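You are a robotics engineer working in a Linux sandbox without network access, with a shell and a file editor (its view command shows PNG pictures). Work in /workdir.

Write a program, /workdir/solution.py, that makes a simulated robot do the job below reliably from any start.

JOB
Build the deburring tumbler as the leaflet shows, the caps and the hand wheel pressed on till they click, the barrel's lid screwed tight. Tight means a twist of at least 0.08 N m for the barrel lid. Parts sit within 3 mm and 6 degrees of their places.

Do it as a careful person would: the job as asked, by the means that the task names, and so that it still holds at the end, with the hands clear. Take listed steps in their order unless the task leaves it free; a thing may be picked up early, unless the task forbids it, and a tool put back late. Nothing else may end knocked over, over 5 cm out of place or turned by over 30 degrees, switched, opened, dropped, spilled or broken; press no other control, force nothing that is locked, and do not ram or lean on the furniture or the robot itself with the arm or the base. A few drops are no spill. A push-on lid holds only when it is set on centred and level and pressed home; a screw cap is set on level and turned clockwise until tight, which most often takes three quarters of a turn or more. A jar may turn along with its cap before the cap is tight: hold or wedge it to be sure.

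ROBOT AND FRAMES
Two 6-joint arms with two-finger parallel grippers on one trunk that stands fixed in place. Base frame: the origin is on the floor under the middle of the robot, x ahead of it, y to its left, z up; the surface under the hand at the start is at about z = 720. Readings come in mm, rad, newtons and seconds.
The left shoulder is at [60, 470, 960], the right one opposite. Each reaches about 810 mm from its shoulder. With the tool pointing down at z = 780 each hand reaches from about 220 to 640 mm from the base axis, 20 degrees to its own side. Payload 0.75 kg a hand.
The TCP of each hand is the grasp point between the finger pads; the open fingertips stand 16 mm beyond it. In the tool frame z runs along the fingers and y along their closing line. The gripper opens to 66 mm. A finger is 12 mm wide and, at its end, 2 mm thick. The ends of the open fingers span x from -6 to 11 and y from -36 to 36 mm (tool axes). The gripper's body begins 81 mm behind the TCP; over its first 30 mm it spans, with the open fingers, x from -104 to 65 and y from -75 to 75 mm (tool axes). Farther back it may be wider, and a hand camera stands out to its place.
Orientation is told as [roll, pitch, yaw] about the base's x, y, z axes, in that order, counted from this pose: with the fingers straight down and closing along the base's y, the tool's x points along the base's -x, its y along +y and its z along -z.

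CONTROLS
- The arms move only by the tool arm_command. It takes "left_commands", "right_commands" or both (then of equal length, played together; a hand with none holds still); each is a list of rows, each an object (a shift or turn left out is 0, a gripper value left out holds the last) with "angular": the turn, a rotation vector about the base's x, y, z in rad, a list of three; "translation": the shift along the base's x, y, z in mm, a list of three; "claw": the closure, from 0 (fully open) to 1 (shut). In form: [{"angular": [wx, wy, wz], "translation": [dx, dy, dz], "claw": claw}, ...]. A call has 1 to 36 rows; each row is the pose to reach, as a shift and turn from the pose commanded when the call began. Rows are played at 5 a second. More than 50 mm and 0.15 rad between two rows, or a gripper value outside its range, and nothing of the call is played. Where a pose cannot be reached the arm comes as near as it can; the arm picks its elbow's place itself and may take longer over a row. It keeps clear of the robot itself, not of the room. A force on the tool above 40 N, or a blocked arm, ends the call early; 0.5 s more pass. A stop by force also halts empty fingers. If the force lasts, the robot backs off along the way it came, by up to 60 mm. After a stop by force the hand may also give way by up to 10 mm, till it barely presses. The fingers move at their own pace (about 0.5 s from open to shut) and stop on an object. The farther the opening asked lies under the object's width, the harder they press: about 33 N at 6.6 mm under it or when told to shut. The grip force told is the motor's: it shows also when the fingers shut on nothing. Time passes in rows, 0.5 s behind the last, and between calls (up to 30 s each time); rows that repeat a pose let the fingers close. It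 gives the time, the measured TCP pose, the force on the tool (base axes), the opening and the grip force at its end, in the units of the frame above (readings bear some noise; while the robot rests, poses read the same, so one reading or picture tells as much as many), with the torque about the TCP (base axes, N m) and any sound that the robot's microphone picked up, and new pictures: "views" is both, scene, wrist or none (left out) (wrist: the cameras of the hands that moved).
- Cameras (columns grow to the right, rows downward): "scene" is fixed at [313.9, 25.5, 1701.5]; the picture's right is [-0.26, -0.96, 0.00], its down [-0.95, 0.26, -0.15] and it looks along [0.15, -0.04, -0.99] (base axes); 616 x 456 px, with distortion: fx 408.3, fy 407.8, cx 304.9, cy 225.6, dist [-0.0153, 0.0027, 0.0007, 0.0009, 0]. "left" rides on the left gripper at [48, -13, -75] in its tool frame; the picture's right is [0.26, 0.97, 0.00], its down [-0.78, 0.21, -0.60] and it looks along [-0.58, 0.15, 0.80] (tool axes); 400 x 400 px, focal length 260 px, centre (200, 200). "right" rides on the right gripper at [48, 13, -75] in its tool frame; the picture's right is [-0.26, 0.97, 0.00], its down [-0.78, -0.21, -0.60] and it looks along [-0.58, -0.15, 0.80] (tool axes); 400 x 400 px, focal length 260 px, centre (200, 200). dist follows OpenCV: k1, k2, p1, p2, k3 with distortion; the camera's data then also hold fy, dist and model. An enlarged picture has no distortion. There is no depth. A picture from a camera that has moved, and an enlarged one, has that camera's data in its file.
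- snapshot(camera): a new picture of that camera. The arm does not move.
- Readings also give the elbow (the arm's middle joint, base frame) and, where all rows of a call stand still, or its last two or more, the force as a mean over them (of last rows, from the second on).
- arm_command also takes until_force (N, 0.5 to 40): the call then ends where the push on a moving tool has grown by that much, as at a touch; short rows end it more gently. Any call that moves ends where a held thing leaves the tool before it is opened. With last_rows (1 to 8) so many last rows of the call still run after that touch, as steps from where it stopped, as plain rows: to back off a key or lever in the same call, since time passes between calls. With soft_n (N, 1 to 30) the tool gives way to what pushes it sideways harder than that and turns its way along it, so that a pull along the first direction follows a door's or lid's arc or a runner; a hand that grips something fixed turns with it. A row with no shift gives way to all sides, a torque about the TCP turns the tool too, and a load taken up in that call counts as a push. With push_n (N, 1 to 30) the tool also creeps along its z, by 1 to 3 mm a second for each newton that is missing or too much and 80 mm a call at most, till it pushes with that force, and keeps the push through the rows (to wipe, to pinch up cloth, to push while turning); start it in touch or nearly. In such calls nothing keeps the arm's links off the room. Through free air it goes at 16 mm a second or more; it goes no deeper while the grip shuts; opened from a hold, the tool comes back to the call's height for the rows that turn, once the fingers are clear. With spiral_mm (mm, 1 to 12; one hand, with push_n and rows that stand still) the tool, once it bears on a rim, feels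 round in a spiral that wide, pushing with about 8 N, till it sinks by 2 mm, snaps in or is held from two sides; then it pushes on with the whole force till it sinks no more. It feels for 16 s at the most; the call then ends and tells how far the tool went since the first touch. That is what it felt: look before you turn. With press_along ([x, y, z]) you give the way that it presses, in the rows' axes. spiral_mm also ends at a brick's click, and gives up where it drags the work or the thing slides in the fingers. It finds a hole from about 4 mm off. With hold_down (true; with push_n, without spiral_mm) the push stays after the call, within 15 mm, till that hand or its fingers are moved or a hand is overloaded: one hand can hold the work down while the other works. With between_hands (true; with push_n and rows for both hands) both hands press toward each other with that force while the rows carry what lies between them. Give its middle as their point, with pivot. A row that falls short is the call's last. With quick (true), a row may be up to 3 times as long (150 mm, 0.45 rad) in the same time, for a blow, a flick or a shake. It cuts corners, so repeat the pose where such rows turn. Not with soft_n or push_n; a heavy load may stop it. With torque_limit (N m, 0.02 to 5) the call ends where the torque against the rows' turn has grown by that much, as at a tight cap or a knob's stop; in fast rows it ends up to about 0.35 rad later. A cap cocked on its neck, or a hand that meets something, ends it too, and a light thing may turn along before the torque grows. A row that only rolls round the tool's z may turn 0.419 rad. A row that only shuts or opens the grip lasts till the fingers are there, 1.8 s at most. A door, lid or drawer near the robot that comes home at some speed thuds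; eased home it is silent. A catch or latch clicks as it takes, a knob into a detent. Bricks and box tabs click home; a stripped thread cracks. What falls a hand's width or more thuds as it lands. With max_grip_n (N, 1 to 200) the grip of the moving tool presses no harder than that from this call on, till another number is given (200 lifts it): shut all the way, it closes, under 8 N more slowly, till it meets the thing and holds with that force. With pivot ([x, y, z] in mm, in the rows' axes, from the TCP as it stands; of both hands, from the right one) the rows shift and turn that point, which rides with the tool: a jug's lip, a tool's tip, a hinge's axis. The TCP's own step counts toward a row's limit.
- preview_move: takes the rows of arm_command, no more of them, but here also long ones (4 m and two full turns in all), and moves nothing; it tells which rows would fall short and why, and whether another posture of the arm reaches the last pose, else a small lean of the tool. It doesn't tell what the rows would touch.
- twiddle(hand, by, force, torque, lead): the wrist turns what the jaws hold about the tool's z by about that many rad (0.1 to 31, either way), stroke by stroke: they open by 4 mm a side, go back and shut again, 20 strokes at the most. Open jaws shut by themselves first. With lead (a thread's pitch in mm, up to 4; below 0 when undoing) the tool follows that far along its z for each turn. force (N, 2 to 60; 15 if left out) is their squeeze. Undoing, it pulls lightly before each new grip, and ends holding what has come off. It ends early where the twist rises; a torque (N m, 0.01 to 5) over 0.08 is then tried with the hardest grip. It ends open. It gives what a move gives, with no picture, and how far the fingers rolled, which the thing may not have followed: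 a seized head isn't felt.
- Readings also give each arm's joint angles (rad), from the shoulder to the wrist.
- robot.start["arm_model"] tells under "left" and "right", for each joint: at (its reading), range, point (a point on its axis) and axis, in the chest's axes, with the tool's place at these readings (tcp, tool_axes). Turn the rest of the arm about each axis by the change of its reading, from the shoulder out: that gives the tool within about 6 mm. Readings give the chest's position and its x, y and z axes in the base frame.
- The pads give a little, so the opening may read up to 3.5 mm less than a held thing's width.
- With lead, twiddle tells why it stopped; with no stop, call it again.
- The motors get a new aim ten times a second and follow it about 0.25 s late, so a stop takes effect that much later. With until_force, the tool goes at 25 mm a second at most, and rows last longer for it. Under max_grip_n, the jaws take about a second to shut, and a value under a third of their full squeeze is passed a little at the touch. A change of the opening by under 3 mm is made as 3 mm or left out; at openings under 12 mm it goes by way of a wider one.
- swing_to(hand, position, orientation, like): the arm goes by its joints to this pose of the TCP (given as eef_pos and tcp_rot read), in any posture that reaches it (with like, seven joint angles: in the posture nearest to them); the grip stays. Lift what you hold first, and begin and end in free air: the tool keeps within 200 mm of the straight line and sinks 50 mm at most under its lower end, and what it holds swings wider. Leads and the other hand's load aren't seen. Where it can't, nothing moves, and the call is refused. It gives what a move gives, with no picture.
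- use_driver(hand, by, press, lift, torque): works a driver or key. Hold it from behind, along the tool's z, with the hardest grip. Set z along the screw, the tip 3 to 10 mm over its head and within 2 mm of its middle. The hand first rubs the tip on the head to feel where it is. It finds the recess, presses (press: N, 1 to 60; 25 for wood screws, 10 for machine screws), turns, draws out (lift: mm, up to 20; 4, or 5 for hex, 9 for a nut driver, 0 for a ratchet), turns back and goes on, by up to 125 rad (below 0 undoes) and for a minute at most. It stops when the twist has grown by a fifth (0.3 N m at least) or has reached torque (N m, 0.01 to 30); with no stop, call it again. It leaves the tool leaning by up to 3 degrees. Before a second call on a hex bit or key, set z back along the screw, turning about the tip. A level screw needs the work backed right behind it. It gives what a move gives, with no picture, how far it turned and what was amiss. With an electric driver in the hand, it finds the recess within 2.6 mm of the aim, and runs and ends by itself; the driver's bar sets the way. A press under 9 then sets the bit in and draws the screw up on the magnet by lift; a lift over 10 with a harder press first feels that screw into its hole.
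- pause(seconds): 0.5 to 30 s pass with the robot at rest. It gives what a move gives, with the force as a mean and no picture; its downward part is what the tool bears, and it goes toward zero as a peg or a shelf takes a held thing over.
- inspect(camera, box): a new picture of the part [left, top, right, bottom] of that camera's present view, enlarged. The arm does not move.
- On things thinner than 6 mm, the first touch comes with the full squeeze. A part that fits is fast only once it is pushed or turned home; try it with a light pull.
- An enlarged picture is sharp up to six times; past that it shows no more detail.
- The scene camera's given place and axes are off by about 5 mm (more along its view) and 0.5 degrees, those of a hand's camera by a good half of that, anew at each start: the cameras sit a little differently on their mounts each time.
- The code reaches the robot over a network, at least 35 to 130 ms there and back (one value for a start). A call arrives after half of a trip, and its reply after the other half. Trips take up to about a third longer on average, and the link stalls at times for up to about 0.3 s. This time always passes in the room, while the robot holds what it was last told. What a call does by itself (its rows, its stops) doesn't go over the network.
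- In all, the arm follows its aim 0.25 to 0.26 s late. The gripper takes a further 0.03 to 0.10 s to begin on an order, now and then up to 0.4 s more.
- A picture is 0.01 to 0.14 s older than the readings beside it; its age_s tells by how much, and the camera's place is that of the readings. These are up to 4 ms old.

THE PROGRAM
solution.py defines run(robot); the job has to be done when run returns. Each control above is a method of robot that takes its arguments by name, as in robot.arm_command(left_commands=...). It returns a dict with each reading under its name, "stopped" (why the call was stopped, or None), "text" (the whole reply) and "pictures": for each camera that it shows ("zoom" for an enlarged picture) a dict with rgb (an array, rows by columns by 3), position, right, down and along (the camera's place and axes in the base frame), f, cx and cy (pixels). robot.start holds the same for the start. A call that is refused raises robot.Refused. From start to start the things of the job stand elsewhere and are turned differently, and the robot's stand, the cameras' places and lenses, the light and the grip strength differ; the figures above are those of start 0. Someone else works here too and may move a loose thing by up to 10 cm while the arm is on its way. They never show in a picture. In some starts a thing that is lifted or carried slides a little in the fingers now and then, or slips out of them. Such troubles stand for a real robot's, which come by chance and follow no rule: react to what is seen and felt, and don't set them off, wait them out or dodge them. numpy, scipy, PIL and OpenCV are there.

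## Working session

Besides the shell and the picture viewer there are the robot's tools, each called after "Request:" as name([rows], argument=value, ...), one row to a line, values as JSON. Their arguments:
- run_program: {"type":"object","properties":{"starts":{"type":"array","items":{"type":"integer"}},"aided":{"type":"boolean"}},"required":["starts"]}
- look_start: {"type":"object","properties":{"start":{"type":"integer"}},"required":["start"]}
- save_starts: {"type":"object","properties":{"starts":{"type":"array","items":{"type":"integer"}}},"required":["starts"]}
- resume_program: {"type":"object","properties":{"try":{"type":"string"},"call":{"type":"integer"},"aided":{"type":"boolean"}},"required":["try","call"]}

Start 0 reads:
clock: 0.0
left_eef_pos: [350.1, 36.4, 977.1]
left_tcp_rot: [0.016, 0.008, -0.005]
left_contact_force: [-0.7, -0.2, -0.6]
left_wrist_torque: [-0.02, 0.01, 0.02]
left_grip_width: 66.0
left_grip_force: 0.1
left_joint angles: [0.981, 0.635, 0.0, 0.901, -0.002, 1.625, 0.976]
left_elbow: [185.9, 282.1, 1166.1]
right_eef_pos: [436.5, -294.3, 1015.8]
right_tcp_rot: [-0.009, 0.014, 0.002]
right_contact_force: [-0.5, -0.1, 0.1]
right_wrist_torque: [0.02, 0.0, 0.05]
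right_grip_width: 66.0
right_grip_force: 0.0
right_joint angles: [0.438, 0.206, 0.0, 1.45, -0.002, 1.501, 0.435]
right_elbow: [167.9, -418.9, 1241.0]
chest position: [-0.0, 0.1, 960.0]
chest axes: [[1.0, -0.0002, 0.0], [0.0002, 1.0, 0.0], [0.0, 0.0, 1.0]]
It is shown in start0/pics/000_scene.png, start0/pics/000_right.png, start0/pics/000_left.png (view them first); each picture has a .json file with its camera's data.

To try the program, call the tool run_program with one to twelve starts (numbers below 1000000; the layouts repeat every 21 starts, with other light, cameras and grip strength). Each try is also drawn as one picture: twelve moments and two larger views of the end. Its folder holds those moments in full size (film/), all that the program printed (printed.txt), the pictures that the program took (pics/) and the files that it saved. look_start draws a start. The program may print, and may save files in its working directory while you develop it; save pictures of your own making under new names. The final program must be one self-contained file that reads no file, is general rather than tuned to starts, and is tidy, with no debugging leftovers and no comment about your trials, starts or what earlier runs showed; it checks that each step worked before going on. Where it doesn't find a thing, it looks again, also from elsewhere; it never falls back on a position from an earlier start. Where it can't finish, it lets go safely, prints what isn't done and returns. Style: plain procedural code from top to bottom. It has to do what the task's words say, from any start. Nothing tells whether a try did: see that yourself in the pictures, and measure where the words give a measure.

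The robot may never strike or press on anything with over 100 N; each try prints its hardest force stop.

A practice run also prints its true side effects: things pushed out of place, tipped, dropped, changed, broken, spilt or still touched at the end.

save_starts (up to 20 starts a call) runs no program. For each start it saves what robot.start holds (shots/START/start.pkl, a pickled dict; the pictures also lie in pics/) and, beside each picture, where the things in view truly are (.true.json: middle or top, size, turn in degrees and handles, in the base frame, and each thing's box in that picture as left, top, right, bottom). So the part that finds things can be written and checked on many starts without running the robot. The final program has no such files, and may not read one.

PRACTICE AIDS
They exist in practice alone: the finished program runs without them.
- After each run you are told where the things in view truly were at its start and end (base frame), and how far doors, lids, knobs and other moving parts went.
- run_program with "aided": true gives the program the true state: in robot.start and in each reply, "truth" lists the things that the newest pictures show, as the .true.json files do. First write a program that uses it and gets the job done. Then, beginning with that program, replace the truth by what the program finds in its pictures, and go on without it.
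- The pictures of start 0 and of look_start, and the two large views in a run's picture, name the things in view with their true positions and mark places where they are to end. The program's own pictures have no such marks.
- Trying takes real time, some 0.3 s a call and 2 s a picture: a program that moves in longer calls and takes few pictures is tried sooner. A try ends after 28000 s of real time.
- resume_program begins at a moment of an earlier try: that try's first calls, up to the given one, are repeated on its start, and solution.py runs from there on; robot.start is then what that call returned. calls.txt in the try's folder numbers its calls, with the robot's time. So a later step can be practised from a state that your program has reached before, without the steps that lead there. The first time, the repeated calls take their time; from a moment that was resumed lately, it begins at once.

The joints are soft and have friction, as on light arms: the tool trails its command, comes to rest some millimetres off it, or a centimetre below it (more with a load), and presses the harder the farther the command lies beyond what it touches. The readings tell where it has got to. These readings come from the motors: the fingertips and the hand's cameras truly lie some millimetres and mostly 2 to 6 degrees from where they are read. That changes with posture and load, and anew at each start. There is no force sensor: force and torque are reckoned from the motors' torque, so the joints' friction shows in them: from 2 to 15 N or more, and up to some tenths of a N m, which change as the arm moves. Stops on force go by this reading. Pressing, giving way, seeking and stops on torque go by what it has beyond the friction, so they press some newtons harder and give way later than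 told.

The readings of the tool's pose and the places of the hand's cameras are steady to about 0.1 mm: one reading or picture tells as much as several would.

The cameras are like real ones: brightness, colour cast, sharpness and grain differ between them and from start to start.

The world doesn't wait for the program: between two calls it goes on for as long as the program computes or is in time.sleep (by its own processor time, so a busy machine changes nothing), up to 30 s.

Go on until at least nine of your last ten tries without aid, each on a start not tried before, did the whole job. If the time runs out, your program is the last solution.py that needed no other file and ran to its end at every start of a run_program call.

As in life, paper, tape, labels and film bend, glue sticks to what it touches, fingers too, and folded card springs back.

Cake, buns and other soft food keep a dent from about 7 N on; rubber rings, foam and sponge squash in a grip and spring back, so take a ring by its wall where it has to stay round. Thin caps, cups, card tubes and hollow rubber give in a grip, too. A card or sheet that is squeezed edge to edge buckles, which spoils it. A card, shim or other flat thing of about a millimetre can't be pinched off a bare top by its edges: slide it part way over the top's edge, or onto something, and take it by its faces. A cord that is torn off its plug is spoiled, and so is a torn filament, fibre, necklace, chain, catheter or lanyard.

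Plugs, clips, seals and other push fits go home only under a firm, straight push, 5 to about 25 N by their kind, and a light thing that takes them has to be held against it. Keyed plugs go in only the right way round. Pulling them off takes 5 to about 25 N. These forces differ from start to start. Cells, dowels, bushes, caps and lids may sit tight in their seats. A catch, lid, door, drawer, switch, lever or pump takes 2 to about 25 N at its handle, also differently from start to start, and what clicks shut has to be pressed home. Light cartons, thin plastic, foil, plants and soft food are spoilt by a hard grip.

```bash
cd /workdir; ls -laR . | head -50; cat start0/pics/*.json; nproc; free -g; python3 -V; python3 -c "import cv2, scipy, numpy; print(cv2.__version__, scipy.__version__, numpy.__version__)"; pip list 2>/dev/null
```

```text
.:
total 16
drwxr-xr-x  4 agent agent 4096 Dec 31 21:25 .
drwxr-xr-x 22 root  root  4096 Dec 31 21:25 ..
drwxr-xr-x  2 agent agent 4096 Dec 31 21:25 pics
drwxr-xr-x  3 agent agent 4096 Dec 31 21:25 start0

./pics:
total 8
drwxr-xr-x 2 agent agent 4096 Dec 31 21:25 .
drwxr-xr-x 4 agent agent 4096 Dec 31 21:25 ..

./start0:
total 12
drwxr-xr-x 3 agent agent 4096 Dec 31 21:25 .
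drwxr-xr-x 4 agent agent 4096 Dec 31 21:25 ..
drwxr-xr-x 2 agent agent 4096 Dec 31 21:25 pics

./start0/pics:
total 824
drwxr-xr-x 2 agent agent   4096 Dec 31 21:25 .
drwxr-xr-x 3 agent agent   4096 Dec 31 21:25 ..
-rw-r--r-- 1 agent agent    192 Jan  1  1970 000_left.json
-rw-r--r-- 1 agent agent 231196 Jan  1  1970 000_left.png
-rw-r--r-- 1 agent agent    198 Jan  1  1970 000_right.json
-rw-r--r-- 1 agent agent 208638 Jan  1  1970 000_right.png
-rw-r--r-- 1 agent agent    271 Jan  1  1970 000_scene.json
-rw-r--r-- 1 agent agent 379045 Jan  1  1970 000_scene.png
{"position": [303.4, 22.5, 1051.8], "right": [-0.251, 0.9678, 0.0169], "down": [0.782, 0.1926, 0.5928], "along": [0.5704, 0.162, -0.8052], "f": 259.6, "cx": 200.0, "cy": 200.0, "age_s": 0.107}{"position": [389.0, -280.5, 1091.2], "right": [0.2541, 0.9672, -0.0125], "down": [0.784, -0.1984, 0.5882], "along": [0.5664, -0.1592, -0.8086], "f": 259.6, "cx": 200.0, "cy": 200.0, "age_s": 0.093}{"position": [313.9, 25.5, 1701.5], "right": [-0.2645, -0.9644, 0.0], "down": [-0.9533, 0.2615, -0.1514], "along": [0.146, -0.04, -0.9885], "f": 408.3, "cx": 304.9, "cy": 225.6, "fy": 407.8, "dist": [-0.0153, 0.0027, 0.0007, 0.0009, 0], "model": "radial", "age_s": 0.076}2
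               total        used        free      shared  buff/cache   available
Mem:               3           0           3           0           0           3
Swap:              0           0           0
Python 3.13.15
4.12.0 1.16.1 2.3.5
```

View /workdir/start0/pics/000_scene.png

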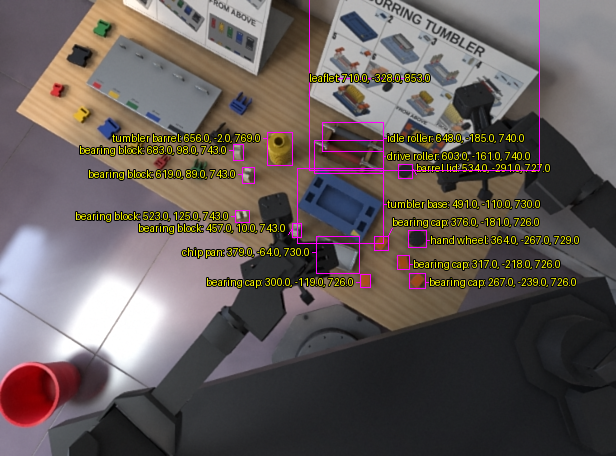

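View /workdir/start0/pics/000_right.png

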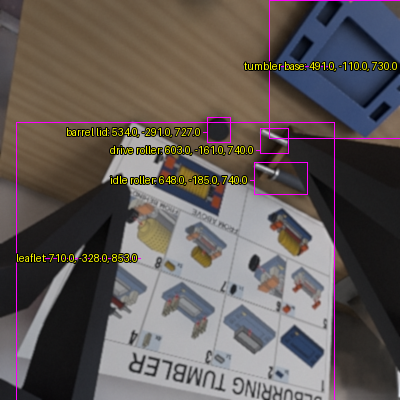

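View /workdir/start0/pics/000_left.png

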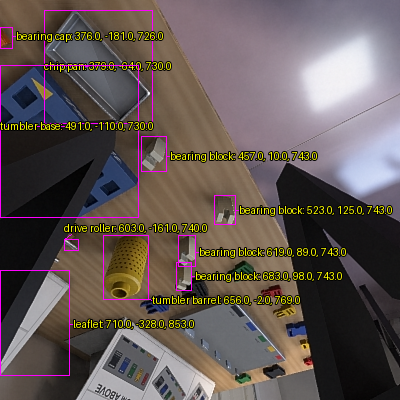

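Request:
save_starts(starts=[0,1,2,3,4,5,6,7,8,9,10,11,12,13,14,15,16,17,18,19])

```text
shots/0: start.pkl, pics/000_scene.true.json, pics/000_right.true.json, pics/000_left.true.json
shots/1: start.pkl, pics/000_scene.true.json, pics/000_right.true.json, pics/000_left.true.json
shots/2: start.pkl, pics/000_scene.true.json, pics/000_right.true.json, pics/000_left.true.json
shots/3: start.pkl, pics/000_scene.true.json, pics/000_right.true.json, pics/000_left.true.json
shots/4: start.pkl, pics/000_scene.true.json, pics/000_right.true.json, pics/000_left.true.json
shots/5: start.pkl, pics/000_scene.true.json, pics/000_right.true.json, pics/000_left.true.json
shots/6: start.pkl, pics/000_scene.true.json, pics/000_right.true.json, pics/000_left.true.json
shots/7: start.pkl, pics/000_scene.true.json, pics/000_right.true.json, pics/000_left.true.json
shots/8: start.pkl, pics/000_scene.true.json, pics/000_right.true.json, pics/000_left.true.json
shots/9: start.pkl, pics/000_scene.true.json, pics/000_right.true.json, pics/000_left.true.json
shots/10: start.pkl, pics/000_scene.true.json, pics/000_right.true.json, pics/000_left.true.json
shots/11: start.pkl, pics/000_scene.true.json, pics/000_right.true.json, pics/000_left.true.json
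shots/12: start.pkl, pics/000_scene.true.json, pics/000_right.true.json, pics/000_left.true.json
shots/13: start.pkl, pics/000_scene.true.json, pics/000_right.true.json, pics/000_left.true.json
shots/14: start.pkl, pics/000_scene.true.json, pics/000_right.true.json, pics/000_left.true.json
shots/15: start.pkl, pics/000_scene.true.json, pics/000_right.true.json, pics/000_left.true.json
shots/16: start.pkl, pics/000_scene.true.json, pics/000_right.true.json, pics/000_left.true.json
shots/17: start.pkl, pics/000_scene.true.json, pics/000_right.true.json, pics/000_left.true.json
shots/18: start.pkl, pics/000_scene.true.json, pics/000_right.true.json, pics/000_left.true.json
shots/19: start.pkl, pics/000_scene.true.json, pics/000_right.true.json, pics/000_left.true.json
```

```bash
cd /workdir; cat > solution.py <<'E'
import numpy as np
from PIL import Image
def run(robot):
    s=robot.start
    for k,v in s.items():
        if k!='pictures': print(k, v)
    for i,b in enumerate([[300,0,420,120],[380,10,500,130],[440,40,560,160],[280,110,400,230],[290,170,410,290],[340,200,440,300],[220,120,320,250]]):
        r=robot.inspect(camera='scene',box=b)
        print(r['text'])
        p=r['pictures']['zoom']
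        print({k:(v.shape if k=='rgb' else v) for k,v in p.items()})
E
```

```text
(no output)
```

Request:
run_program(starts=[0], aided=true)

```text
start 0: the program ran to its end; ended at 0 s after 7 calls; force stops 0; side effects: none; picture: runs/002_start0/film.png
truly, at the start (base frame, mm): chip pan middle [379.0, -64.0, 730.0], turned -126.0 degrees; bearing block middle [683.0, 98.0, 743.0], turned -109.0 degrees; bearing block middle [523.0, 125.0, 743.0], turned -179.0 degrees; bearing block middle [619.0, 89.0, 743.0], turned -125.0 degrees; bearing block middle [457.0, 10.0, 743.0], turned -121.0 degrees; drive roller middle [603.0, -161.0, 740.0], turned 140.0 degrees; idle roller middle [648.0, -185.0, 740.0], turned 140.0 degrees; tumbler barrel middle [656.0, -2.0, 769.0], turned 37.0 degrees; bearing cap middle [267.0, -239.0, 726.0], turned -147.0 degrees; bearing cap middle [300.0, -119.0, 726.0], turned -108.0 degrees; bearing cap middle [317.0, -218.0, 726.0], turned -96.0 degrees; bearing cap middle [376.0, -181.0, 726.0], turned -143.0 degrees; hand wheel middle [364.0, -267.0, 729.0], turned 16.0 degrees; barrel lid middle [534.0, -291.0, 727.0], turned 32.0 degrees; tumbler base middle [491.0, -110.0, 730.0], turned -135.0 degrees; leaflet middle [710.0, -328.0, 853.0], turned -135.0 degrees
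truly, at the end (base frame, mm): chip pan middle [379.0, -64.0, 730.0], turned -126.0 degrees; bearing block middle [683.0, 98.0, 743.0], turned -109.0 degrees; bearing block middle [523.0, 125.0, 743.0], turned -179.0 degrees; bearing block middle [619.0, 89.0, 743.0], turned -125.0 degrees; bearing block middle [457.0, 10.0, 743.0], turned -121.0 degrees; drive roller middle [603.0, -161.0, 740.0], turned 140.0 degrees; idle roller middle [648.0, -185.0, 740.0], turned 140.0 degrees; tumbler barrel middle [656.0, -2.0, 769.0], turned 37.0 degrees; bearing cap middle [267.0, -239.0, 726.0], turned -147.0 degrees; bearing cap middle [300.0, -119.0, 726.0], turned -108.0 degrees; bearing cap middle [317.0, -218.0, 726.0], turned -96.0 degrees; bearing cap middle [376.0, -181.0, 726.0], turned -143.0 degrees; hand wheel middle [364.0, -267.0, 729.0], turned 16.0 degrees; barrel lid middle [534.0, -291.0, 727.0], turned 32.0 degrees; tumbler base middle [491.0, -110.0, 730.0], turned -135.0 degrees; leaflet middle [710.0, -328.0, 853.0], turned -135.0 degrees
293.5, 150.8]], 'axis': [[0.0, 0.0, 1.0], [-0.4236, 0.9058, 0.0], [0.0, 0.0, 0.0], [-0.4236, 0.9058, 0.0], [0.9025, 0.422, -0.0864], [-0.4237, 0.9058, -0.0012], [-0.0143, -0.008, -0.9999]], 'slides': [False, False, False, False, False, False, False], 'tcp': [436.4, -294.3, 55.8], 'tool_axes': [[-0.9999, -0.0026, 0.0135], [-0.0027, 1.0, -0.008], [-0.0135, -0.008, -0.9999]]}}
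3.75 times; it has an f, cx and cy of its own
{'position': array([ 313.9,   25.5, 1701.5]), 'right': array([-0.2645, -0.9644,  0.    ]), 'down': array([-0.9533,  0.2615, -0.1514]), 'along': array([ 0.146 , -0.04  , -0.9885]), 'f': 1532.0, 'cx': 100.5, 'cy': 852.7, 'age_s': 0.092, 'rgb': (456, 616, 3)}
3.74 times; it has an f, cx and cy of its own
{'position': array([ 313.9,   25.5, 1701.5]), 'right': array([-0.2645, -0.9644,  0.    ]), 'down': array([-0.9533,  0.2615, -0.1514]), 'along': array([ 0.146 , -0.04  , -0.9885]), 'f': 1528.9, 'cx': -200.4, 'cy': 814.3, 'age_s': 0.109, 'rgb': (456, 616, 3)}
3.74 times; it has an f, cx and cy of its own
{'position': array([ 313.9,   25.5, 1701.5]), 'right': array([-0.2645, -0.9644,  0.    ]), 'down': array([-0.9533,  0.2615, -0.1514]), 'along': array([ 0.146 , -0.04  , -0.9885]), 'f': 1528.9, 'cx': -426.3, 'cy': 701.9, 'age_s': 0.092, 'rgb': (456, 616, 3)}
3.78 times; it has an f, cx and cy of its own
{'position': array([ 313.9,   25.5, 1701.5]), 'right': array([-0.2645, -0.9644,  0.    ]), 'down': array([-0.9533,  0.2615, -0.1514]), 'along': array([ 0.146 , -0.04  , -0.9885]), 'f': 1544.7, 'cx': 175.0, 'cy': 438.9, 'age_s': 0.108, 'rgb': (456, 616, 3)}
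3.79 times; it has an f, cx and cy of its own
{'position': array([ 313.9,   25.5, 1701.5]), 'right': array([-0.2645, -0.9644,  0.    ]), 'down': array([-0.9533,  0.2615, -0.1514]), 'along': array([ 0.146 , -0.04  , -0.9885]), 'f': 1546.8, 'cx': 136.9, 'cy': 211.2, 'age_s': 0.091, 'rgb': (456, 616, 3)}
4.55 times; it has an f, cx and cy of its own
{'position': array([ 313.9,   25.5, 1701.5]), 'right': array([-0.2645, -0.9644,  0.    ]), 'down': array([-0.9533,  0.2615, -0.1514]), 'along': array([ 0.146 , -0.04  , -0.9885]), 'f': 1855.9, 'cx': -79.2, 'cy': 116.5, 'age_s': 0.108, 'rgb': (456, 616, 3)}
3.49 times; it has an f, cx and cy of its own
{'position': array([ 313.9,   25.5, 1701.5]), 'right': array([-0.2645, -0.9644,  0.    ]), 'down': array([-0.9533,  0.2615, -0.1514]), 'along': array([ 0.146 , -0.04  , -0.9885]), 'f': 1426.0, 'cx': 430.3, 'cy': 370.2, 'age_s': 0.091, 'rgb': (456, 616, 3)}
```

```bash
cd /workdir; ls -R runs | head -60; cat runs/002_start0/printed.txt | head -60; cat runs/002_start0/calls.txt; cat shots/0/pics/000_scene.true.json; ls shots/0/pics
```

```text
runs:
002_start0

runs/002_start0:
calls.txt
film
film.png
pics
printed.txt
solution.py

runs/002_start0/film:
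00_0s.png
01_0s.png
02_0s.png
03_0s.png
04_0s.png
05_0s.png
06_0s.png
07_0s.png
08_0s.png
09_0s.png
10_0s.png
11_0s.png

runs/002_start0/pics:
000_left.json
000_left.png
000_right.json
000_right.png
000_scene.json
000_scene.png
001_zoom.json
001_zoom.png
002_zoom.json
002_zoom.png
003_zoom.json
003_zoom.png
004_zoom.json
004_zoom.png
005_zoom.json
005_zoom.png
006_zoom.json
006_zoom.png
007_zoom.json
007_zoom.png
stopped None
text clock: 0.0
left_eef_pos: [350.1, 36.4, 977.1]
left_tcp_rot: [0.016, 0.008, -0.005]
left_contact_force: [-0.7, -0.2, -0.6]
left_wrist_torque: [-0.02, 0.01, 0.02]
left_grip_width: 66.0
left_grip_force: 0.1
left_joint angles: [0.981, 0.635, 0.0, 0.901, -0.002, 1.625, 0.976]
left_elbow: [185.9, 282.1, 1166.1]
right_eef_pos: [436.5, -294.3, 1015.8]
right_tcp_rot: [-0.009, 0.014, 0.002]
right_contact_force: [-0.5, -0.1, 0.1]
right_wrist_torque: [0.02, 0.0, 0.05]
right_grip_width: 66.0
right_grip_force: 0.0
right_joint angles: [0.438, 0.206, 0.0, 1.45, -0.002, 1.501, 0.435]
right_elbow: [167.9, -418.9, 1241.0]
chest position: [-0.0, 0.1, 960.0]
chest axes: [[1.0, -0.0002, 0.0], [0.0002, 1.0, 0.0], [0.0, 0.0, 1.0]]
clock 0.0
left_eef_pos [350.1, 36.4, 977.1]
left_tcp_rot [0.016, 0.008, -0.005]
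left_contact_force [-0.7, -0.2, -0.6]
left_wrist_torque [-0.02, 0.01, 0.02]
left_grip_width 66.0
left_grip_force 0.1
left_joint angles [0.981, 0.635, 0.0, 0.901, -0.002, 1.625, 0.976]
left_elbow [185.9, 282.1, 1166.1]
right_eef_pos [436.5, -294.3, 1015.8]
right_tcp_rot [-0.009, 0.014, 0.002]
right_contact_force [-0.5, -0.1, 0.1]
right_wrist_torque [0.02, 0.0, 0.05]
right_grip_width 66.0
right_grip_force 0.0
right_joint angles [0.438, 0.206, 0.0, 1.45, -0.002, 1.501, 0.435]
right_elbow [167.9, -418.9, 1241.0]
chest position [-0.0, 0.1, 960.0]
chest axes [[1.0, -0.0002, 0.0], [0.0002, 1.0, 0.0], [0.0, 0.0, 1.0]]
truth [{'name': 'chip pan', 'centre': [379.0, -64.0, 730.0], 'size': [103.0, 57.0, 20.0], 'yaw': -126.0, 'tilt': 0, 'foot_top_z': [720.0, 740.0]}, {'name': 'bearing block', 'centre': [683.0, 98.0, 743.0], 'size': [16.0, 24.0, 46.0], 'yaw': -109.0, 'tilt': 0, 'foot_top_z': [720.0, 766.0]}, {'name': 'bearing block', 'centre': [523.0, 125.0, 743.0], 'size': [16.0, 24.0, 46.0], 'yaw': -179.0, 'tilt': 0, 'foot_top_z': [720.0, 766.0]}, {'name': 'bearing block', 'centre': [619.0, 89.0, 743.0], 'size': [16.0, 24.0, 46.0], 'yaw': -125.0, 'tilt': 0, 'foot_top_z': [720.0, 766.0]}, {'name': 'bearing block', 'centre': [457.0, 10.0, 743.0], 'size': [16.0, 24.0, 46.0], 'yaw': -121.0, 'tilt': 0, 'foot_top_z': [720.0, 766.0]}, {'name': 'drive roller', 'centre': [603.0, -161.0, 740.0], 'size': [25.0, 25.0, 184.0], 'yaw': 140.0, 'tilt': 90, 'foot_top_z': [726.0, 754.0]}, {'name': 'idle roller', 'centre': [648.0, -185.0, 740.0], 'size': [25.0, 25.0, 162.0], 'yaw': 140.0, 'tilt': 90, 'foot_top_z': [726.0, 754.0]}, {'name': 'tumbler barrel', 'centre': [656.0, -2.0, 769.0], 'size': [56.0, 56.0, 98.0], 'yaw': 37.0, 'tilt': 0, 'foot_top_z': [720.0, 817.0]}, {'name': 'bearing cap', 'centre':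 [267.0, -239.0, 726.0], 'size': [22.0, 30.0, 12.0], 'yaw': -147.0, 'tilt': 0, 'foot_top_z': [720.0, 732.0]}, {'name': 'bearing cap', 'centre': [300.0, -119.0, 726.0], 'size': [22.0, 30.0, 12.0], 'yaw': -108.0, 'tilt': 0, 'foot_top_z': [720.0, 732.0]}, {'name': 'bearing cap', 'centre': [317.0, -218.0, 726.0], 'size': [22.0, 30.0, 12.0], 'yaw': -96.0, 'tilt': 0, 'foot_top_z': [720.0, 732.0]}, {'name': 'bearing cap', 'centre': [376.0, -181.0, 726.0], 'size': [22.0, 30.0, 12.0], 'yaw': -143.0, 'tilt': 0, 'foot_top_z': [720.0, 732.0]}, {'name': 'hand wheel', 'centre': [364.0, -267.0, 729.0], 'size': [40.0, 40.0, 18.0], 'yaw': 16.0, 'tilt': 0, 'foot_top_z': [720.0, 738.0]}, {'name': 'barrel lid', 'centre': [534.0, -291.0, 727.0], 'size': [33.0, 33.0, 14.0], 'yaw': 32.0, 'tilt': 0, 'foot_top_z': [720.0, 734.0]}, {'name': 'tumbler base', 'centre': [491.0, -110.0, 730.0], 'size': [176.0, 112.0, 20.0], 'yaw': -135.0, 'tilt': 0, 'foot_top_z': [720.0, 740.0]}, {'name': 'leaflet', 'centre': [710.0, -328.0, 853.0], 'size': [420.0, 193.0, 265.0], 'yaw': -135.0, 'tilt': 0, 'foot_top_z': [720.0, 985.0]}]
arm_model {'left': {'at': [0.98157, 0.6346, 0.0, 0.90042, -0.00105, 1.6256, 0.97634], 'range': [[-3.05433, 3.05433], [-1.81514, 1.22173], [0.0, 0.0], [0.03491, 3.10669], [-3.05433, 3.05433], [-1.8326, 2.19911], [-3.05433, 3.05433]], 'point': [[60.0, 470.0, -48.0], [60.0, 470.0, 0.0], [60.0, 470.0, 0.0], [185.5, 282.3, 206.3], [296.6, 116.1, 213.4], [352.1, 33.0, 217.0], [351.1, 34.7, 112.2]], 'axis': [[0.0, 0.0, -1.0], [0.8314, 0.5557, 0.0], [0.0, 0.0, 0.0], [0.8314, 0.5557, 0.0], [-0.5554, 0.8308, -0.0356], [0.8313, 0.5558, 0.0011], [0.0098, -0.0166, 0.9998]], 'slides': [False, False, False, False, False, False, False], 'tcp': [350.2, 36.3, 17.2], 'tool_axes': [[-1.0, 0.0044, 0.0091],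 [0.0045, 0.9999, 0.0166], [-0.009, 0.0166, -0.9998]]}, 'right': {'at': [0.43738, 0.2063, 0.0, 1.45089, -0.00122, 1.50063, 0.43406], 'range': [[-3.05433, 3.05433], [-1.81514, 1.22173], [0.0, 0.0], [0.03491, 3.10669], [-3.05433, 3.05433], [-1.8326, 2.19911], [-3.05433, 3.05433]], 'point': [[60.0, -470.0, -48.1], [60.0, -470.0, 0.0], [60.0, -470.0, 0.0], [168.5, -419.3, 281.4], [349.0, -334.9, 264.2], [439.2, -292.7, 255.5], [437.7, -293.5, 150.8]], 'axis': [[0.0, 0.0, 1.0], [-0.4236, 0.9058, 0.0], [0.0, 0.0, 0.0], [-0.4236, 0.9058, 0.0], [0.9025, 0.422, -0.0864], [-0.4237, 0.9058, -0.0012], [-0.0143, -0.008, -0.9999]], 'slides': [False, False, False, False, False, False, False], 'tcp': [436.4, -294.3, 55.8], 'tool_axes': [[-0.9999, -0.0026, 0.0135], [-0.0027, 1.0, -0.008], [-0.0135, -0.008, -0.9999]]}}
3.75 times; it has an f, cx and cy of its own
{'position': array([ 313.9,   25.5, 1701.5]), 'right': array([-0.2645, -0.9644,  0.    ]), 'down': array([-0.9533,  0.2615, -0.1514]), 'along': array([ 0.146 , -0.04  , -0.9885]), 'f': 1532.0, 'cx': 100.5, 'cy': 852.7, 'age_s': 0.092, 'rgb': (456, 616, 3)}
3.74 times; it has an f, cx and cy of its own
{'position': array([ 313.9,   25.5, 1701.5]), 'right': array([-0.2645, -0.9644,  0.    ]), 'down': array([-0.9533,  0.2615, -0.1514]), 'along': array([ 0.146 , -0.04  , -0.9885]), 'f': 1528.9, 'cx': -200.4, 'cy': 814.3, 'age_s': 0.109, 'rgb': (456, 616, 3)}
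3.74 times; it has an f, cx and cy of its own
{'position': array([ 313.9,   25.5, 1701.5]), 'right': array([-0.2645, -0.9644,  0.    ]), 'down': array([-0.9533,  0.2615, -0.1514]), 'along': array([ 0.146 , -0.04  , -0.9885]), 'f': 1528.9, 'cx': -426.3, 'cy': 701.9, 'age_s': 0.092, 'rgb': (456, 616, 3)}
3.78 times; it has an f, cx and cy of its own
{'position': array([ 313.9,   25.5, 1701.5]), 'right': array([-0.2645, -0.9644,  0.    ]), 'down': array([-0.9533,  0.2615, -0.1514]), 'along': array([ 0.146 , -0.04  , -0.9885]), 'f': 1544.7, 'cx': 175.0, 'cy': 438.9, 'age_s': 0.108, 'rgb': (456, 616, 3)}
3.79 times; it has an f, cx and cy of its own
{'position': array([ 313.9,   25.5, 1701.5]), 'right': array([-0.2645, -0.9644,  0.    ]), 'down': array([-0.9533,  0.2615, -0.1514]), 'along': array([ 0.146 , -0.04  , -0.9885]), 'f': 1546.8, 'cx': 136.9, 'cy': 211.2, 'age_s': 0.091, 'rgb': (456, 616, 3)}
4.55 times; it has an f, cx and cy of its own
{'position': array([ 313.9,   25.5, 1701.5]), 'right': array([-0.2645, -0.9644,  0.    ]), 'down': array([-0.9533,  0.2615, -0.1514]), 'along': array([ 0.146 , -0.04  , -0.9885]), 'f': 1855.9, 'cx': -79.2, 'cy': 116.5, 'age_s': 0.108, 'rgb': (456, 616, 3)}
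3.49 times; it has an f, cx and cy of its own
{'position': array([ 313.9,   25.5, 1701.5]), 'right': array([-0.2645, -0.9644,  0.    ]), 'down': array([-0.9533,  0.2615, -0.1514]), 'along': array([ 0.146 , -0.04  , -0.9885]), 'f': 1426.0, 'cx': 430.3, 'cy': 370.2, 'age_s': 0.091, 'rgb': (456, 616, 3)}
1 0.1 s inspect
2 0.1 s inspect
3 0.1 s inspect
4 0.2 s inspect
5 0.2 s inspect
6 0.3 s inspect
7 0.3 s inspect
{"time_s": 0.0, "things": [{"name": "chip pan", "centre": [379.0, -64.0, 730.0], "size": [103.0, 57.0, 20.0], "yaw": -126.0, "tilt": 0, "foot_top_z": [720.0, 740.0], "box": [316, 236, 359, 273]}, {"name": "bearing block", "centre": [683.0, 98.0, 743.0], "size": [16.0, 24.0, 46.0], "yaw": -109.0, "tilt": 0, "foot_top_z": [720.0, 766.0], "box": [233, 144, 243, 160]}, {"name": "bearing block", "centre": [523.0, 125.0, 743.0], "size": [16.0, 24.0, 46.0], "yaw": -179.0, "tilt": 0, "foot_top_z": [720.0, 766.0], "box": [235, 210, 249, 222]}, {"name": "bearing block", "centre": [619.0, 89.0, 743.0], "size": [16.0, 24.0, 46.0], "yaw": -125.0, "tilt": 0, "foot_top_z": [720.0, 766.0], "box": [242, 167, 254, 183]}, {"name": "bearing block", "centre": [457.0, 10.0, 743.0], "size": [16.0, 24.0, 46.0], "yaw": -121.0, "tilt": 0, "foot_top_z": [720.0, 766.0], "box": [292, 223, 301, 237]}, {"name": "drive roller", "centre": [603.0, -161.0, 740.0], "size": [25.0, 25.0, 184.0], "yaw": 140.0, "tilt": 90, "foot_top_z": [726.0, 754.0], "box": [314, 140, 383, 173]}, {"name": "idle roller", "centre": [648.0, -185.0, 740.0], "size": [25.0, 25.0, 162.0], "yaw": 140.0, "tilt": 90, "foot_top_z": [726.0, 754.0], "box": [322, 122, 383, 151]}, {"name": "tumbler barrel", "centre": [656.0, -2.0, 769.0], "size": [56.0, 56.0, 98.0], "yaw": 37.0, "tilt": 0, "foot_top_z": [720.0, 817.0], "box": [267,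 132, 292, 165]}, {"name": "bearing cap", "centre": [267.0, -239.0, 726.0], "size": [22.0, 30.0, 12.0], "yaw": -147.0, "tilt": 0, "foot_top_z": [720.0, 732.0], "box": [409, 273, 425, 288]}, {"name": "bearing cap", "centre": [300.0, -119.0, 726.0], "size": [22.0, 30.0, 12.0], "yaw": -108.0, "tilt": 0, "foot_top_z": [720.0, 732.0], "box": [360, 274, 370, 287]}, {"name": "bearing cap", "centre": [317.0, -218.0, 726.0], "size": [22.0, 30.0, 12.0], "yaw": -96.0, "tilt": 0, "foot_top_z": [720.0, 732.0], "box": [397, 255, 409, 269]}, {"name": "bearing cap", "centre": [376.0, -181.0, 726.0], "size": [22.0, 30.0, 12.0], "yaw": -143.0, "tilt": 0, "foot_top_z": [720.0, 732.0], "box": [374, 236, 388, 250]}, {"name": "hand wheel", "centre": [364.0, -267.0, 729.0], "size": [40.0, 40.0, 18.0], "yaw": 16.0, "tilt": 0, "foot_top_z": [720.0, 738.0], "box": [408, 230, 426, 247]}, {"name": "barrel lid", "centre": [534.0, -291.0, 727.0], "size": [33.0, 33.0, 14.0], "yaw": 32.0, "tilt": 0, "foot_top_z": [720.0, 734.0], "box": [398, 164, 412, 178]}, {"name": "tumbler base", "centre": [491.0, -110.0, 730.0], "size": [176.0, 112.0, 20.0], "yaw": -135.0, "tilt": 0, "foot_top_z": [720.0, 740.0], "box": [297, 168, 383, 243]}, {"name": "leaflet", "centre": [710.0, -328.0, 853.0], "size": [420.0, 193.0, 265.0], "yaw": -135.0, "tilt": 0, "foot_top_z": [720.0, 985.0], "box": [309, -8, 539, 170]}]}000_left.json
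000_left.png
000_left.true.json
000_right.json
000_right.png
000_right.true.json
000_scene.json
000_scene.png
000_scene.true.json
```

View /workdir/runs/002_start0/film.png

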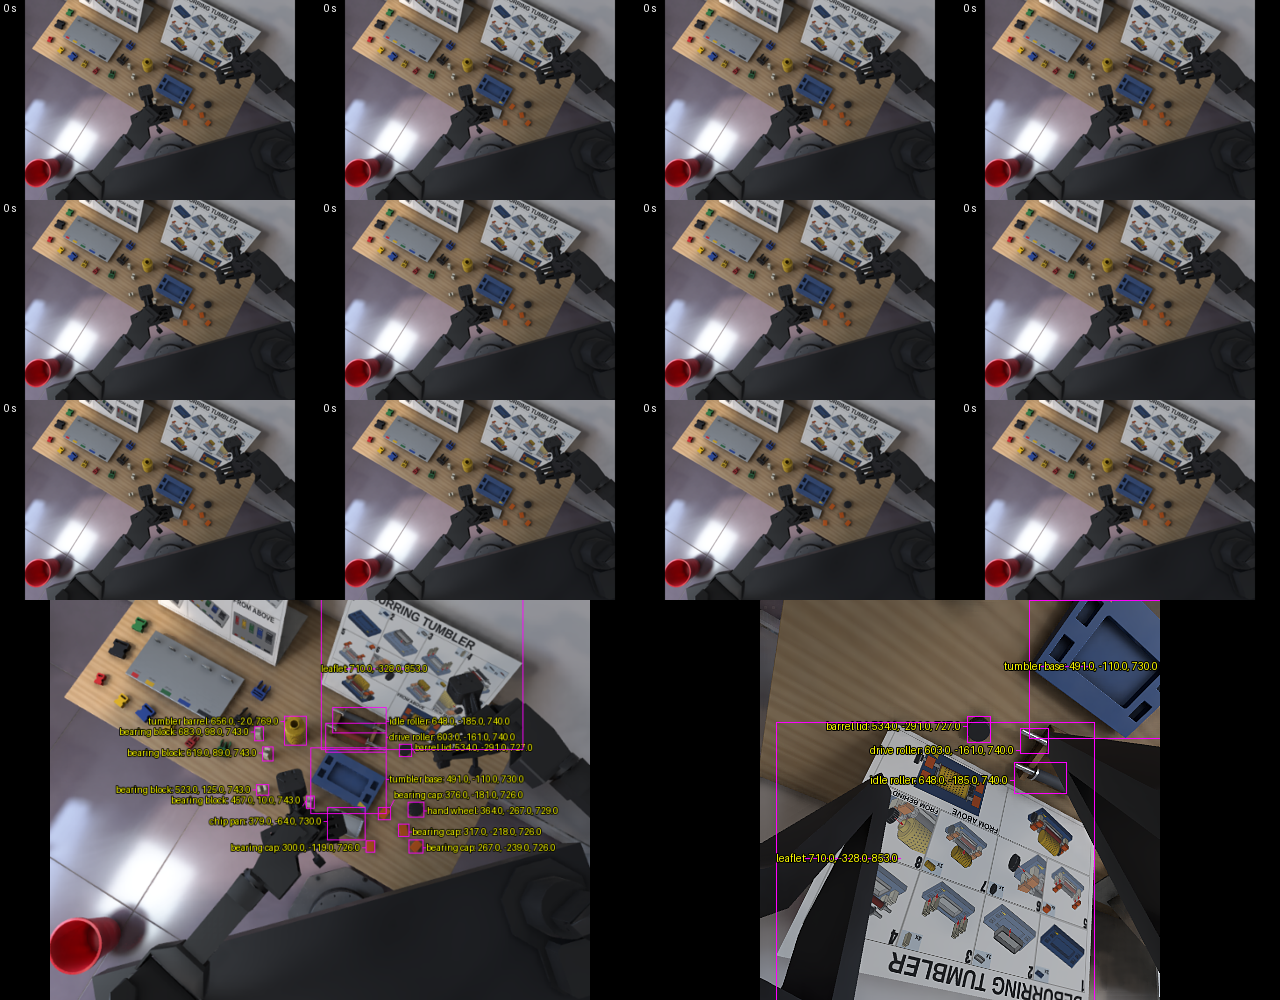

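```bash
cd /workdir; mkdir -p tools v; cat > tools/mont.py <<'E'
import sys
from PIL import Image, ImageDraw
def mont(files,out,cols=3,scale=1.0,labels=None):
    ims=[Image.open(f).convert('RGB') if isinstance(f,str) else Image.fromarray(f) for f in files]
    ims=[i.resize((int(i.width*scale),int(i.height*scale)),Image.LANCZOS) for i in ims]
    w=max(i.width for i in ims);h=max(i.height for i in ims)
    rows=(len(ims)+cols-1)//cols
    M=Image.new('RGB',(w*cols,h*rows))
    d=ImageDraw.Draw(M)
    for k,i in enumerate(ims):
        M.paste(i,((k%cols)*w,(k//cols)*h))
        lab=labels[k] if labels else (files[k].split('/')[-1] if isinstance(files[k],str) else str(k))
        d.text(((k%cols)*w+2,(k//cols)*h+2),lab,fill=(255,255,0))
    M.save(out)
if __name__=='__main__':
    mont(sys.argv[4:],sys.argv[1],int(sys.argv[2]),float(sys.argv[3]))
E
python3 tools/mont.py v/a.png 2 1 runs/002_start0/pics/00[1-6]_zoom.png
python3 tools/mont.py v/b.png 3 0.9 shots/{1,2,3,4,5,6,7,8,9}/pics/000_scene.png
```

```text
(no output)
```

View /workdir/v/a.png

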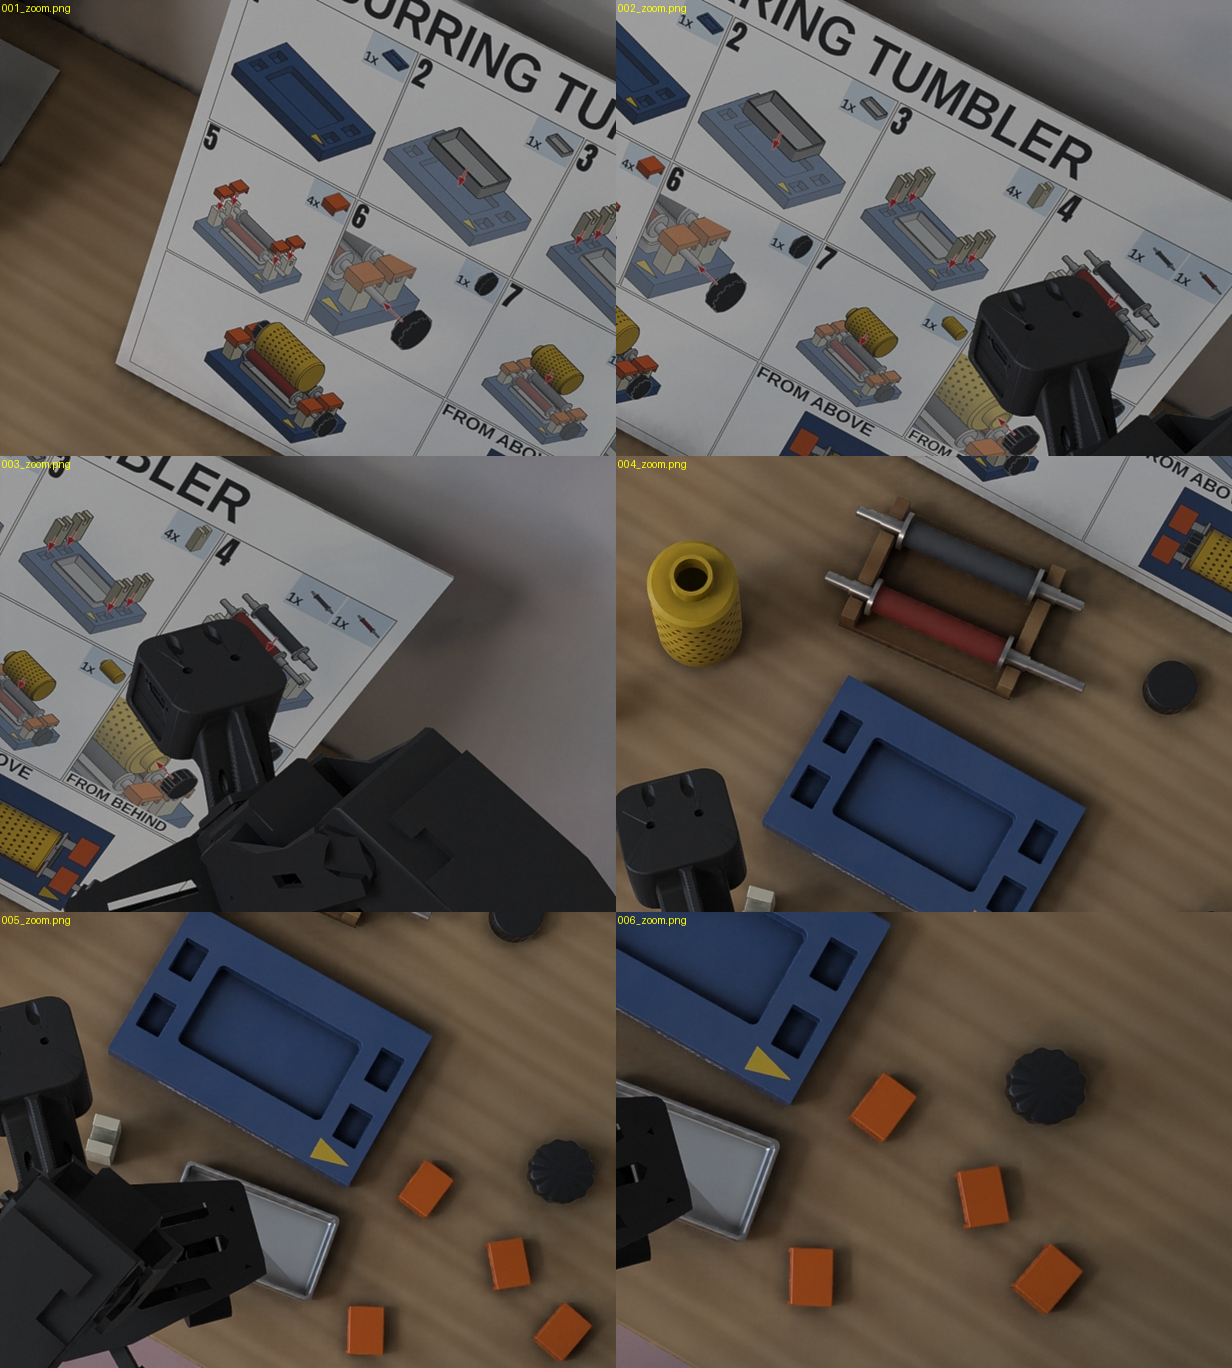

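View /workdir/v/b.png

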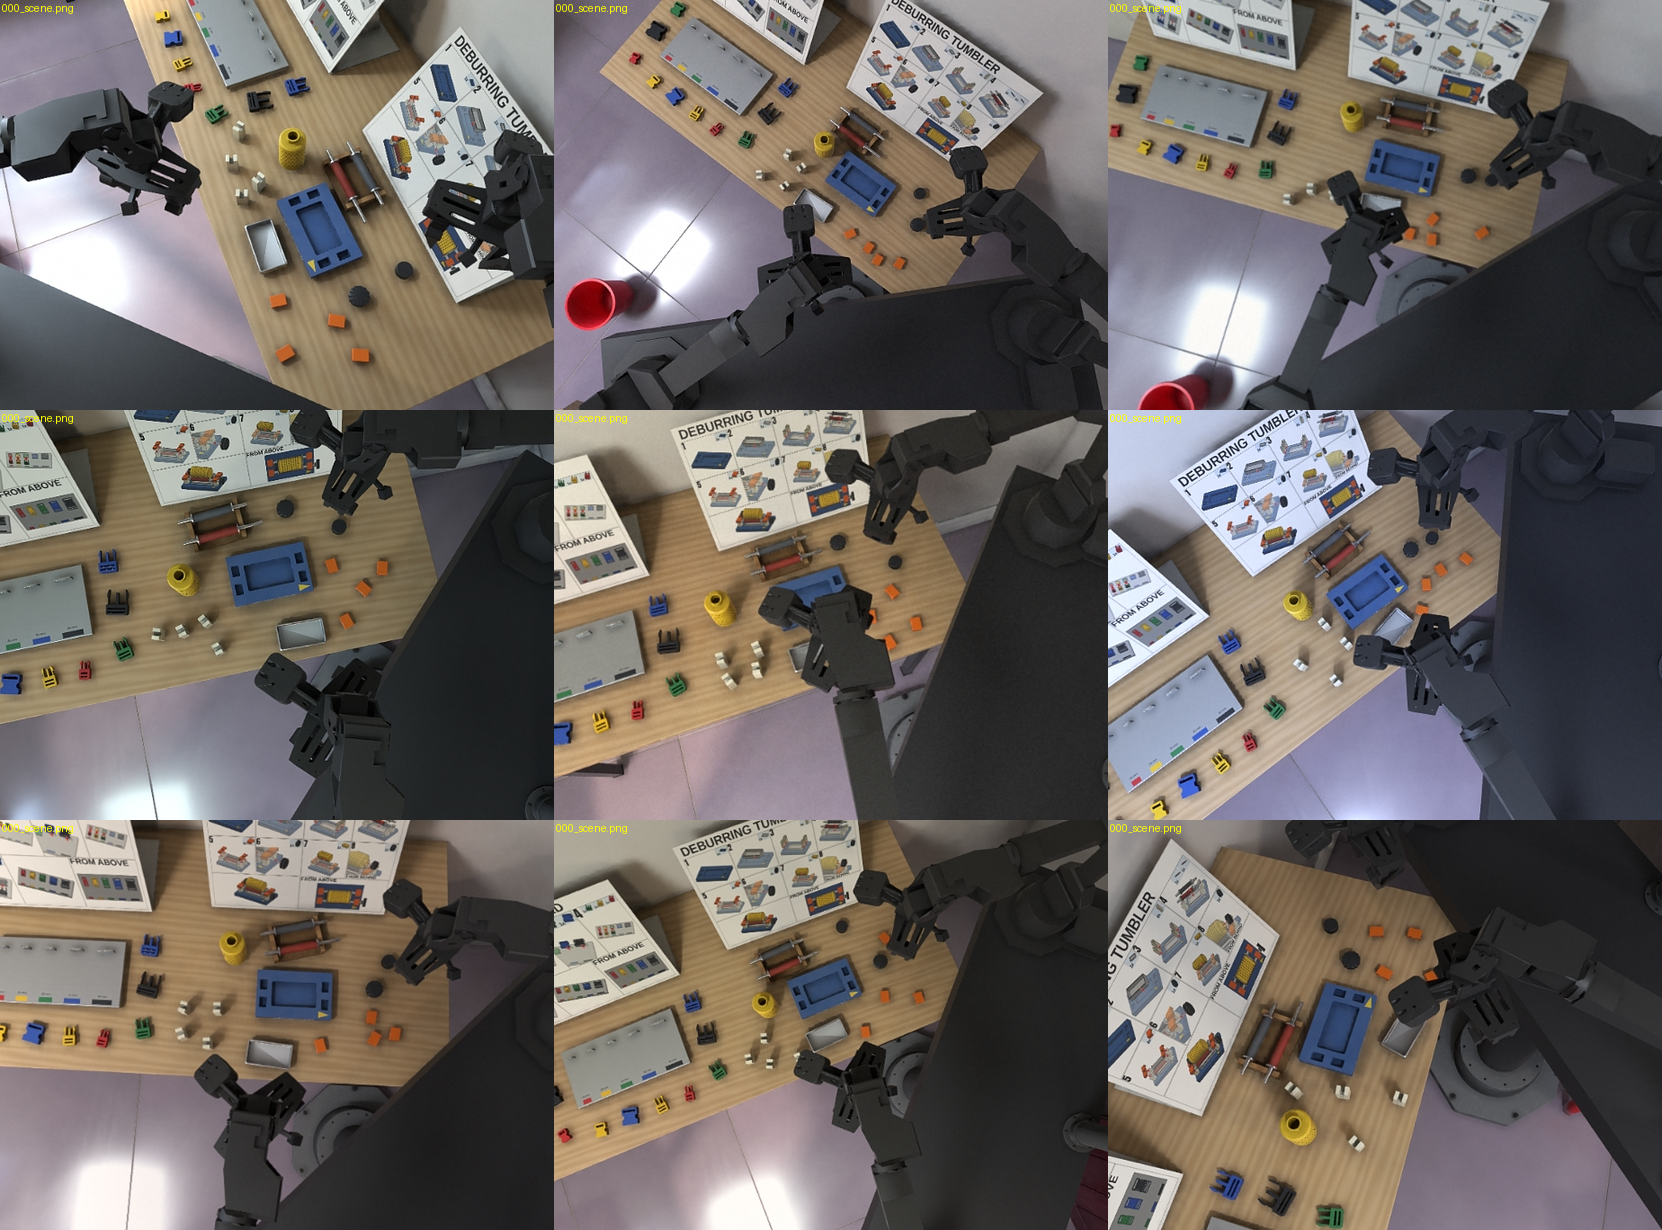

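```bash
cd /workdir; cat > tools/lay.py <<'E'
import json,pickle,numpy as np
import cv2
im=np.full((1100,1100,3),255,np.uint8)
cols={'chip pan':(128,128,128),'bearing block':(0,160,0),'drive roller':(0,0,255),'idle roller':(60,60,60),'tumbler barrel':(0,200,200),'bearing cap':(0,120,255),'hand wheel':(255,0,255),'barrel lid':(0,0,0),'tumbler base':(255,0,0),'leaflet':(200,200,200)}
def P(x,y): return (int(550-y),int(1000-x))
for s in range(20):
    T=json.load(open(f'shots/{s}/pics/000_scene.true.json'))['things']
    st=pickle.load(open(f'shots/{s}/start.pkl','rb'))
    c=st['pictures']['scene']
    b=[t for t in T if t['name']=='tumbler base'][0]
    print(s,len(T),'cam',c['position'],round(c['f']),c['rgb'].shape,c['along'],'base',b['centre'],b['yaw'], 'L',st['left_eef_pos'],'R',st['right_eef_pos'],st['chest position'])
    a=np.radians(b['yaw']);R=np.array([[np.cos(a),np.sin(a)],[-np.sin(a),np.cos(a)]])
    print('    ',[(t['name'].split()[-1][:4]+t['name'][0],*map(int,R@(np.array(t['centre'][:2])-b['centre'][:2])),int((t['yaw']-b['yaw']+180)%360-180)) for t in T])
    for t in T:
        x,y,_=t['centre']
        cv2.circle(im,P(x,y),5,cols[t['name']],-1)
        if 'roller' in t['name'] or 'base' in t['name']or 'leaf' in t['name']:
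            a=np.radians(t['yaw']+(90 if 'roller' in t['name'] else 0))
            cv2.line(im,P(x-80*np.cos(a),y-80*np.sin(a)),P(x+80*np.cos(a),y+80*np.sin(a)),cols[t['name']],1)
for y in (470,-470):
    cv2.circle(im,P(60,y),8,(0,0,0),2)
    cv2.circle(im,P(60,y),660,(0,0,0),1)
cv2.imwrite('v/a.png',im)
E
python3 tools/lay.py
cat > solution.py <<'E'
import numpy as np
from PIL import Image
def run(robot):
    r=robot.arm_command(right_commands=[{'translation':[-20*i,-20*i,0]} for i in range(1,9)],left_commands=[{'translation':[0,30*i,0]} for i in range(1,9)],views='both')
    print(r['text'])
    for i,b in enumerate([[320,0,420,75],[400,20,500,95],[450,50,550,125],[300,50,400,125],[370,70,470,145],[420,90,520,165],[390,110,490,185]]):
        r=robot.inspect(camera='scene',box=b)
E
```

```text
0 16 cam [ 313.9   25.5 1701.5] 408 (456, 616, 3) [ 0.146  -0.04   -0.9885] base [491.0, -110.0, 730.0] -135.0 L [350.1, 36.4, 977.1] R [436.5, -294.3, 1015.8] [-0.0, 0.1, 960.0]
     [('panc', 46, -111, 9), ('blocb', -282, -11, 26), ('blocb', -188, -143, -44), ('blocb', -231, -50, 10), ('blocb', -60, -108, 14), ('rolld', -43, 115, -85), ('rolli', -57, 164, -85), ('barrt', -193, 40, 172), ('capb', 249, -67, -12), ('capb', 141, -128, 27), ('capb', 199, -46, 39), ('capb', 131, -31, -8), ('wheeh', 200, 21, 151), ('lidb', 97, 158, 167), ('baset', 0, 0, 0), ('leafl', 0, 309, 0)]
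1 16 cam [ 142.7 -167.4 1647.9] 528 (456, 616, 3) [ 0.3742  0.1556 -0.9142] base [491.0, -110.0, 730.0] -135.0 L [336.9, 104.8, 1028.6] R [416.8, -311.0, 1038.9] [-0.0, -0.1, 960.1]
     [('panc', -8, -113, -4), ('blocb', -121, -118, -25), ('blocb', -205, -109, -20), ('blocb', -274, -67, 34), ('blocb', -140, -74, 25), ('rolld', -65, 91, -90), ('rolli', -75, 142, -90), ('barrt', -176, 16, -160), ('capb', 254, -32, -27), ('capb', 103, -132, -10), ('capb', 197, -159, 6), ('capb', 181, -45, -32), ('wheeh', 156, 13, -160), ('lidb', 142, 120, -163), ('leafl', 31, 282, -2), ('baset', 0, 0, 0)]
2 16 cam [ 342.     8.2 1713.6] 378 (456, 616, 3) [ 0.1065 -0.0148 -0.9942] base [491.0, -110.0, 730.0] -135.0 L [284.6, 49.4, 1059.1] R [346.9, -232.9, 1054.5] [-0.2, 0.0, 959.9]
     [('panc', -70, -132, 3), ('blocb', -244, -156, 40), ('blocb', -167, -139, -17), ('blocb', -217, -60, 12), ('blocb', -161, -68, -19), ('rolld', -91, 96, -91), ('rolli', -101, 147, -91), ('barrt', -147, 21, 158), ('capb', 224, -118, 5), ('capb', 168, -147, 5), ('capb', 62, -134, -30), ('capb', 127, -135, 1), ('wheeh', 200, 1, 175), ('lidb', 154, 81, 142), ('baset', 0, 0, 0), ('leafl', 0, 309, 0)]
3 16 cam [ 324.1   33.6 1714.5] 421 (456, 616, 3) [ 0.1175 -0.0666 -0.9908] base [491.0, -110.0, 730.0] -135.0 L [348.8, 46.6, 974.1] R [340.2, -242.5, 1049.3] [-0.0, 0.0, 960.1]
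     [('panc', -28, -115, 4), ('blocb', -262, -159, 11), ('blocb', -213, -117, 11), ('blocb', -114, -110, 7), ('blocb', -152, -118, 31), ('rolld', -9, 120, -87), ('rolli', -23, 168, -87), ('barrt', -159, 91, -145), ('capb', 242, -111, -42), ('capb', 62, -161, -5), ('capb', 121, -161, 10), ('capb', 110, -110, -26), ('wheeh', 173, 24, 156), ('lidb', 236, 31, -172), ('baset', 0, 0, 0), ('restr', -21, 143, 3)]Traceback (most recent call last):
  File "/workdir/tools/lay.py", line 16, in <module>
    cv2.circle(im,P(x,y),5,cols[t['name']],-1)
                           ~~~~^^^^^^^^^^^
KeyError: 'roller rest'
```

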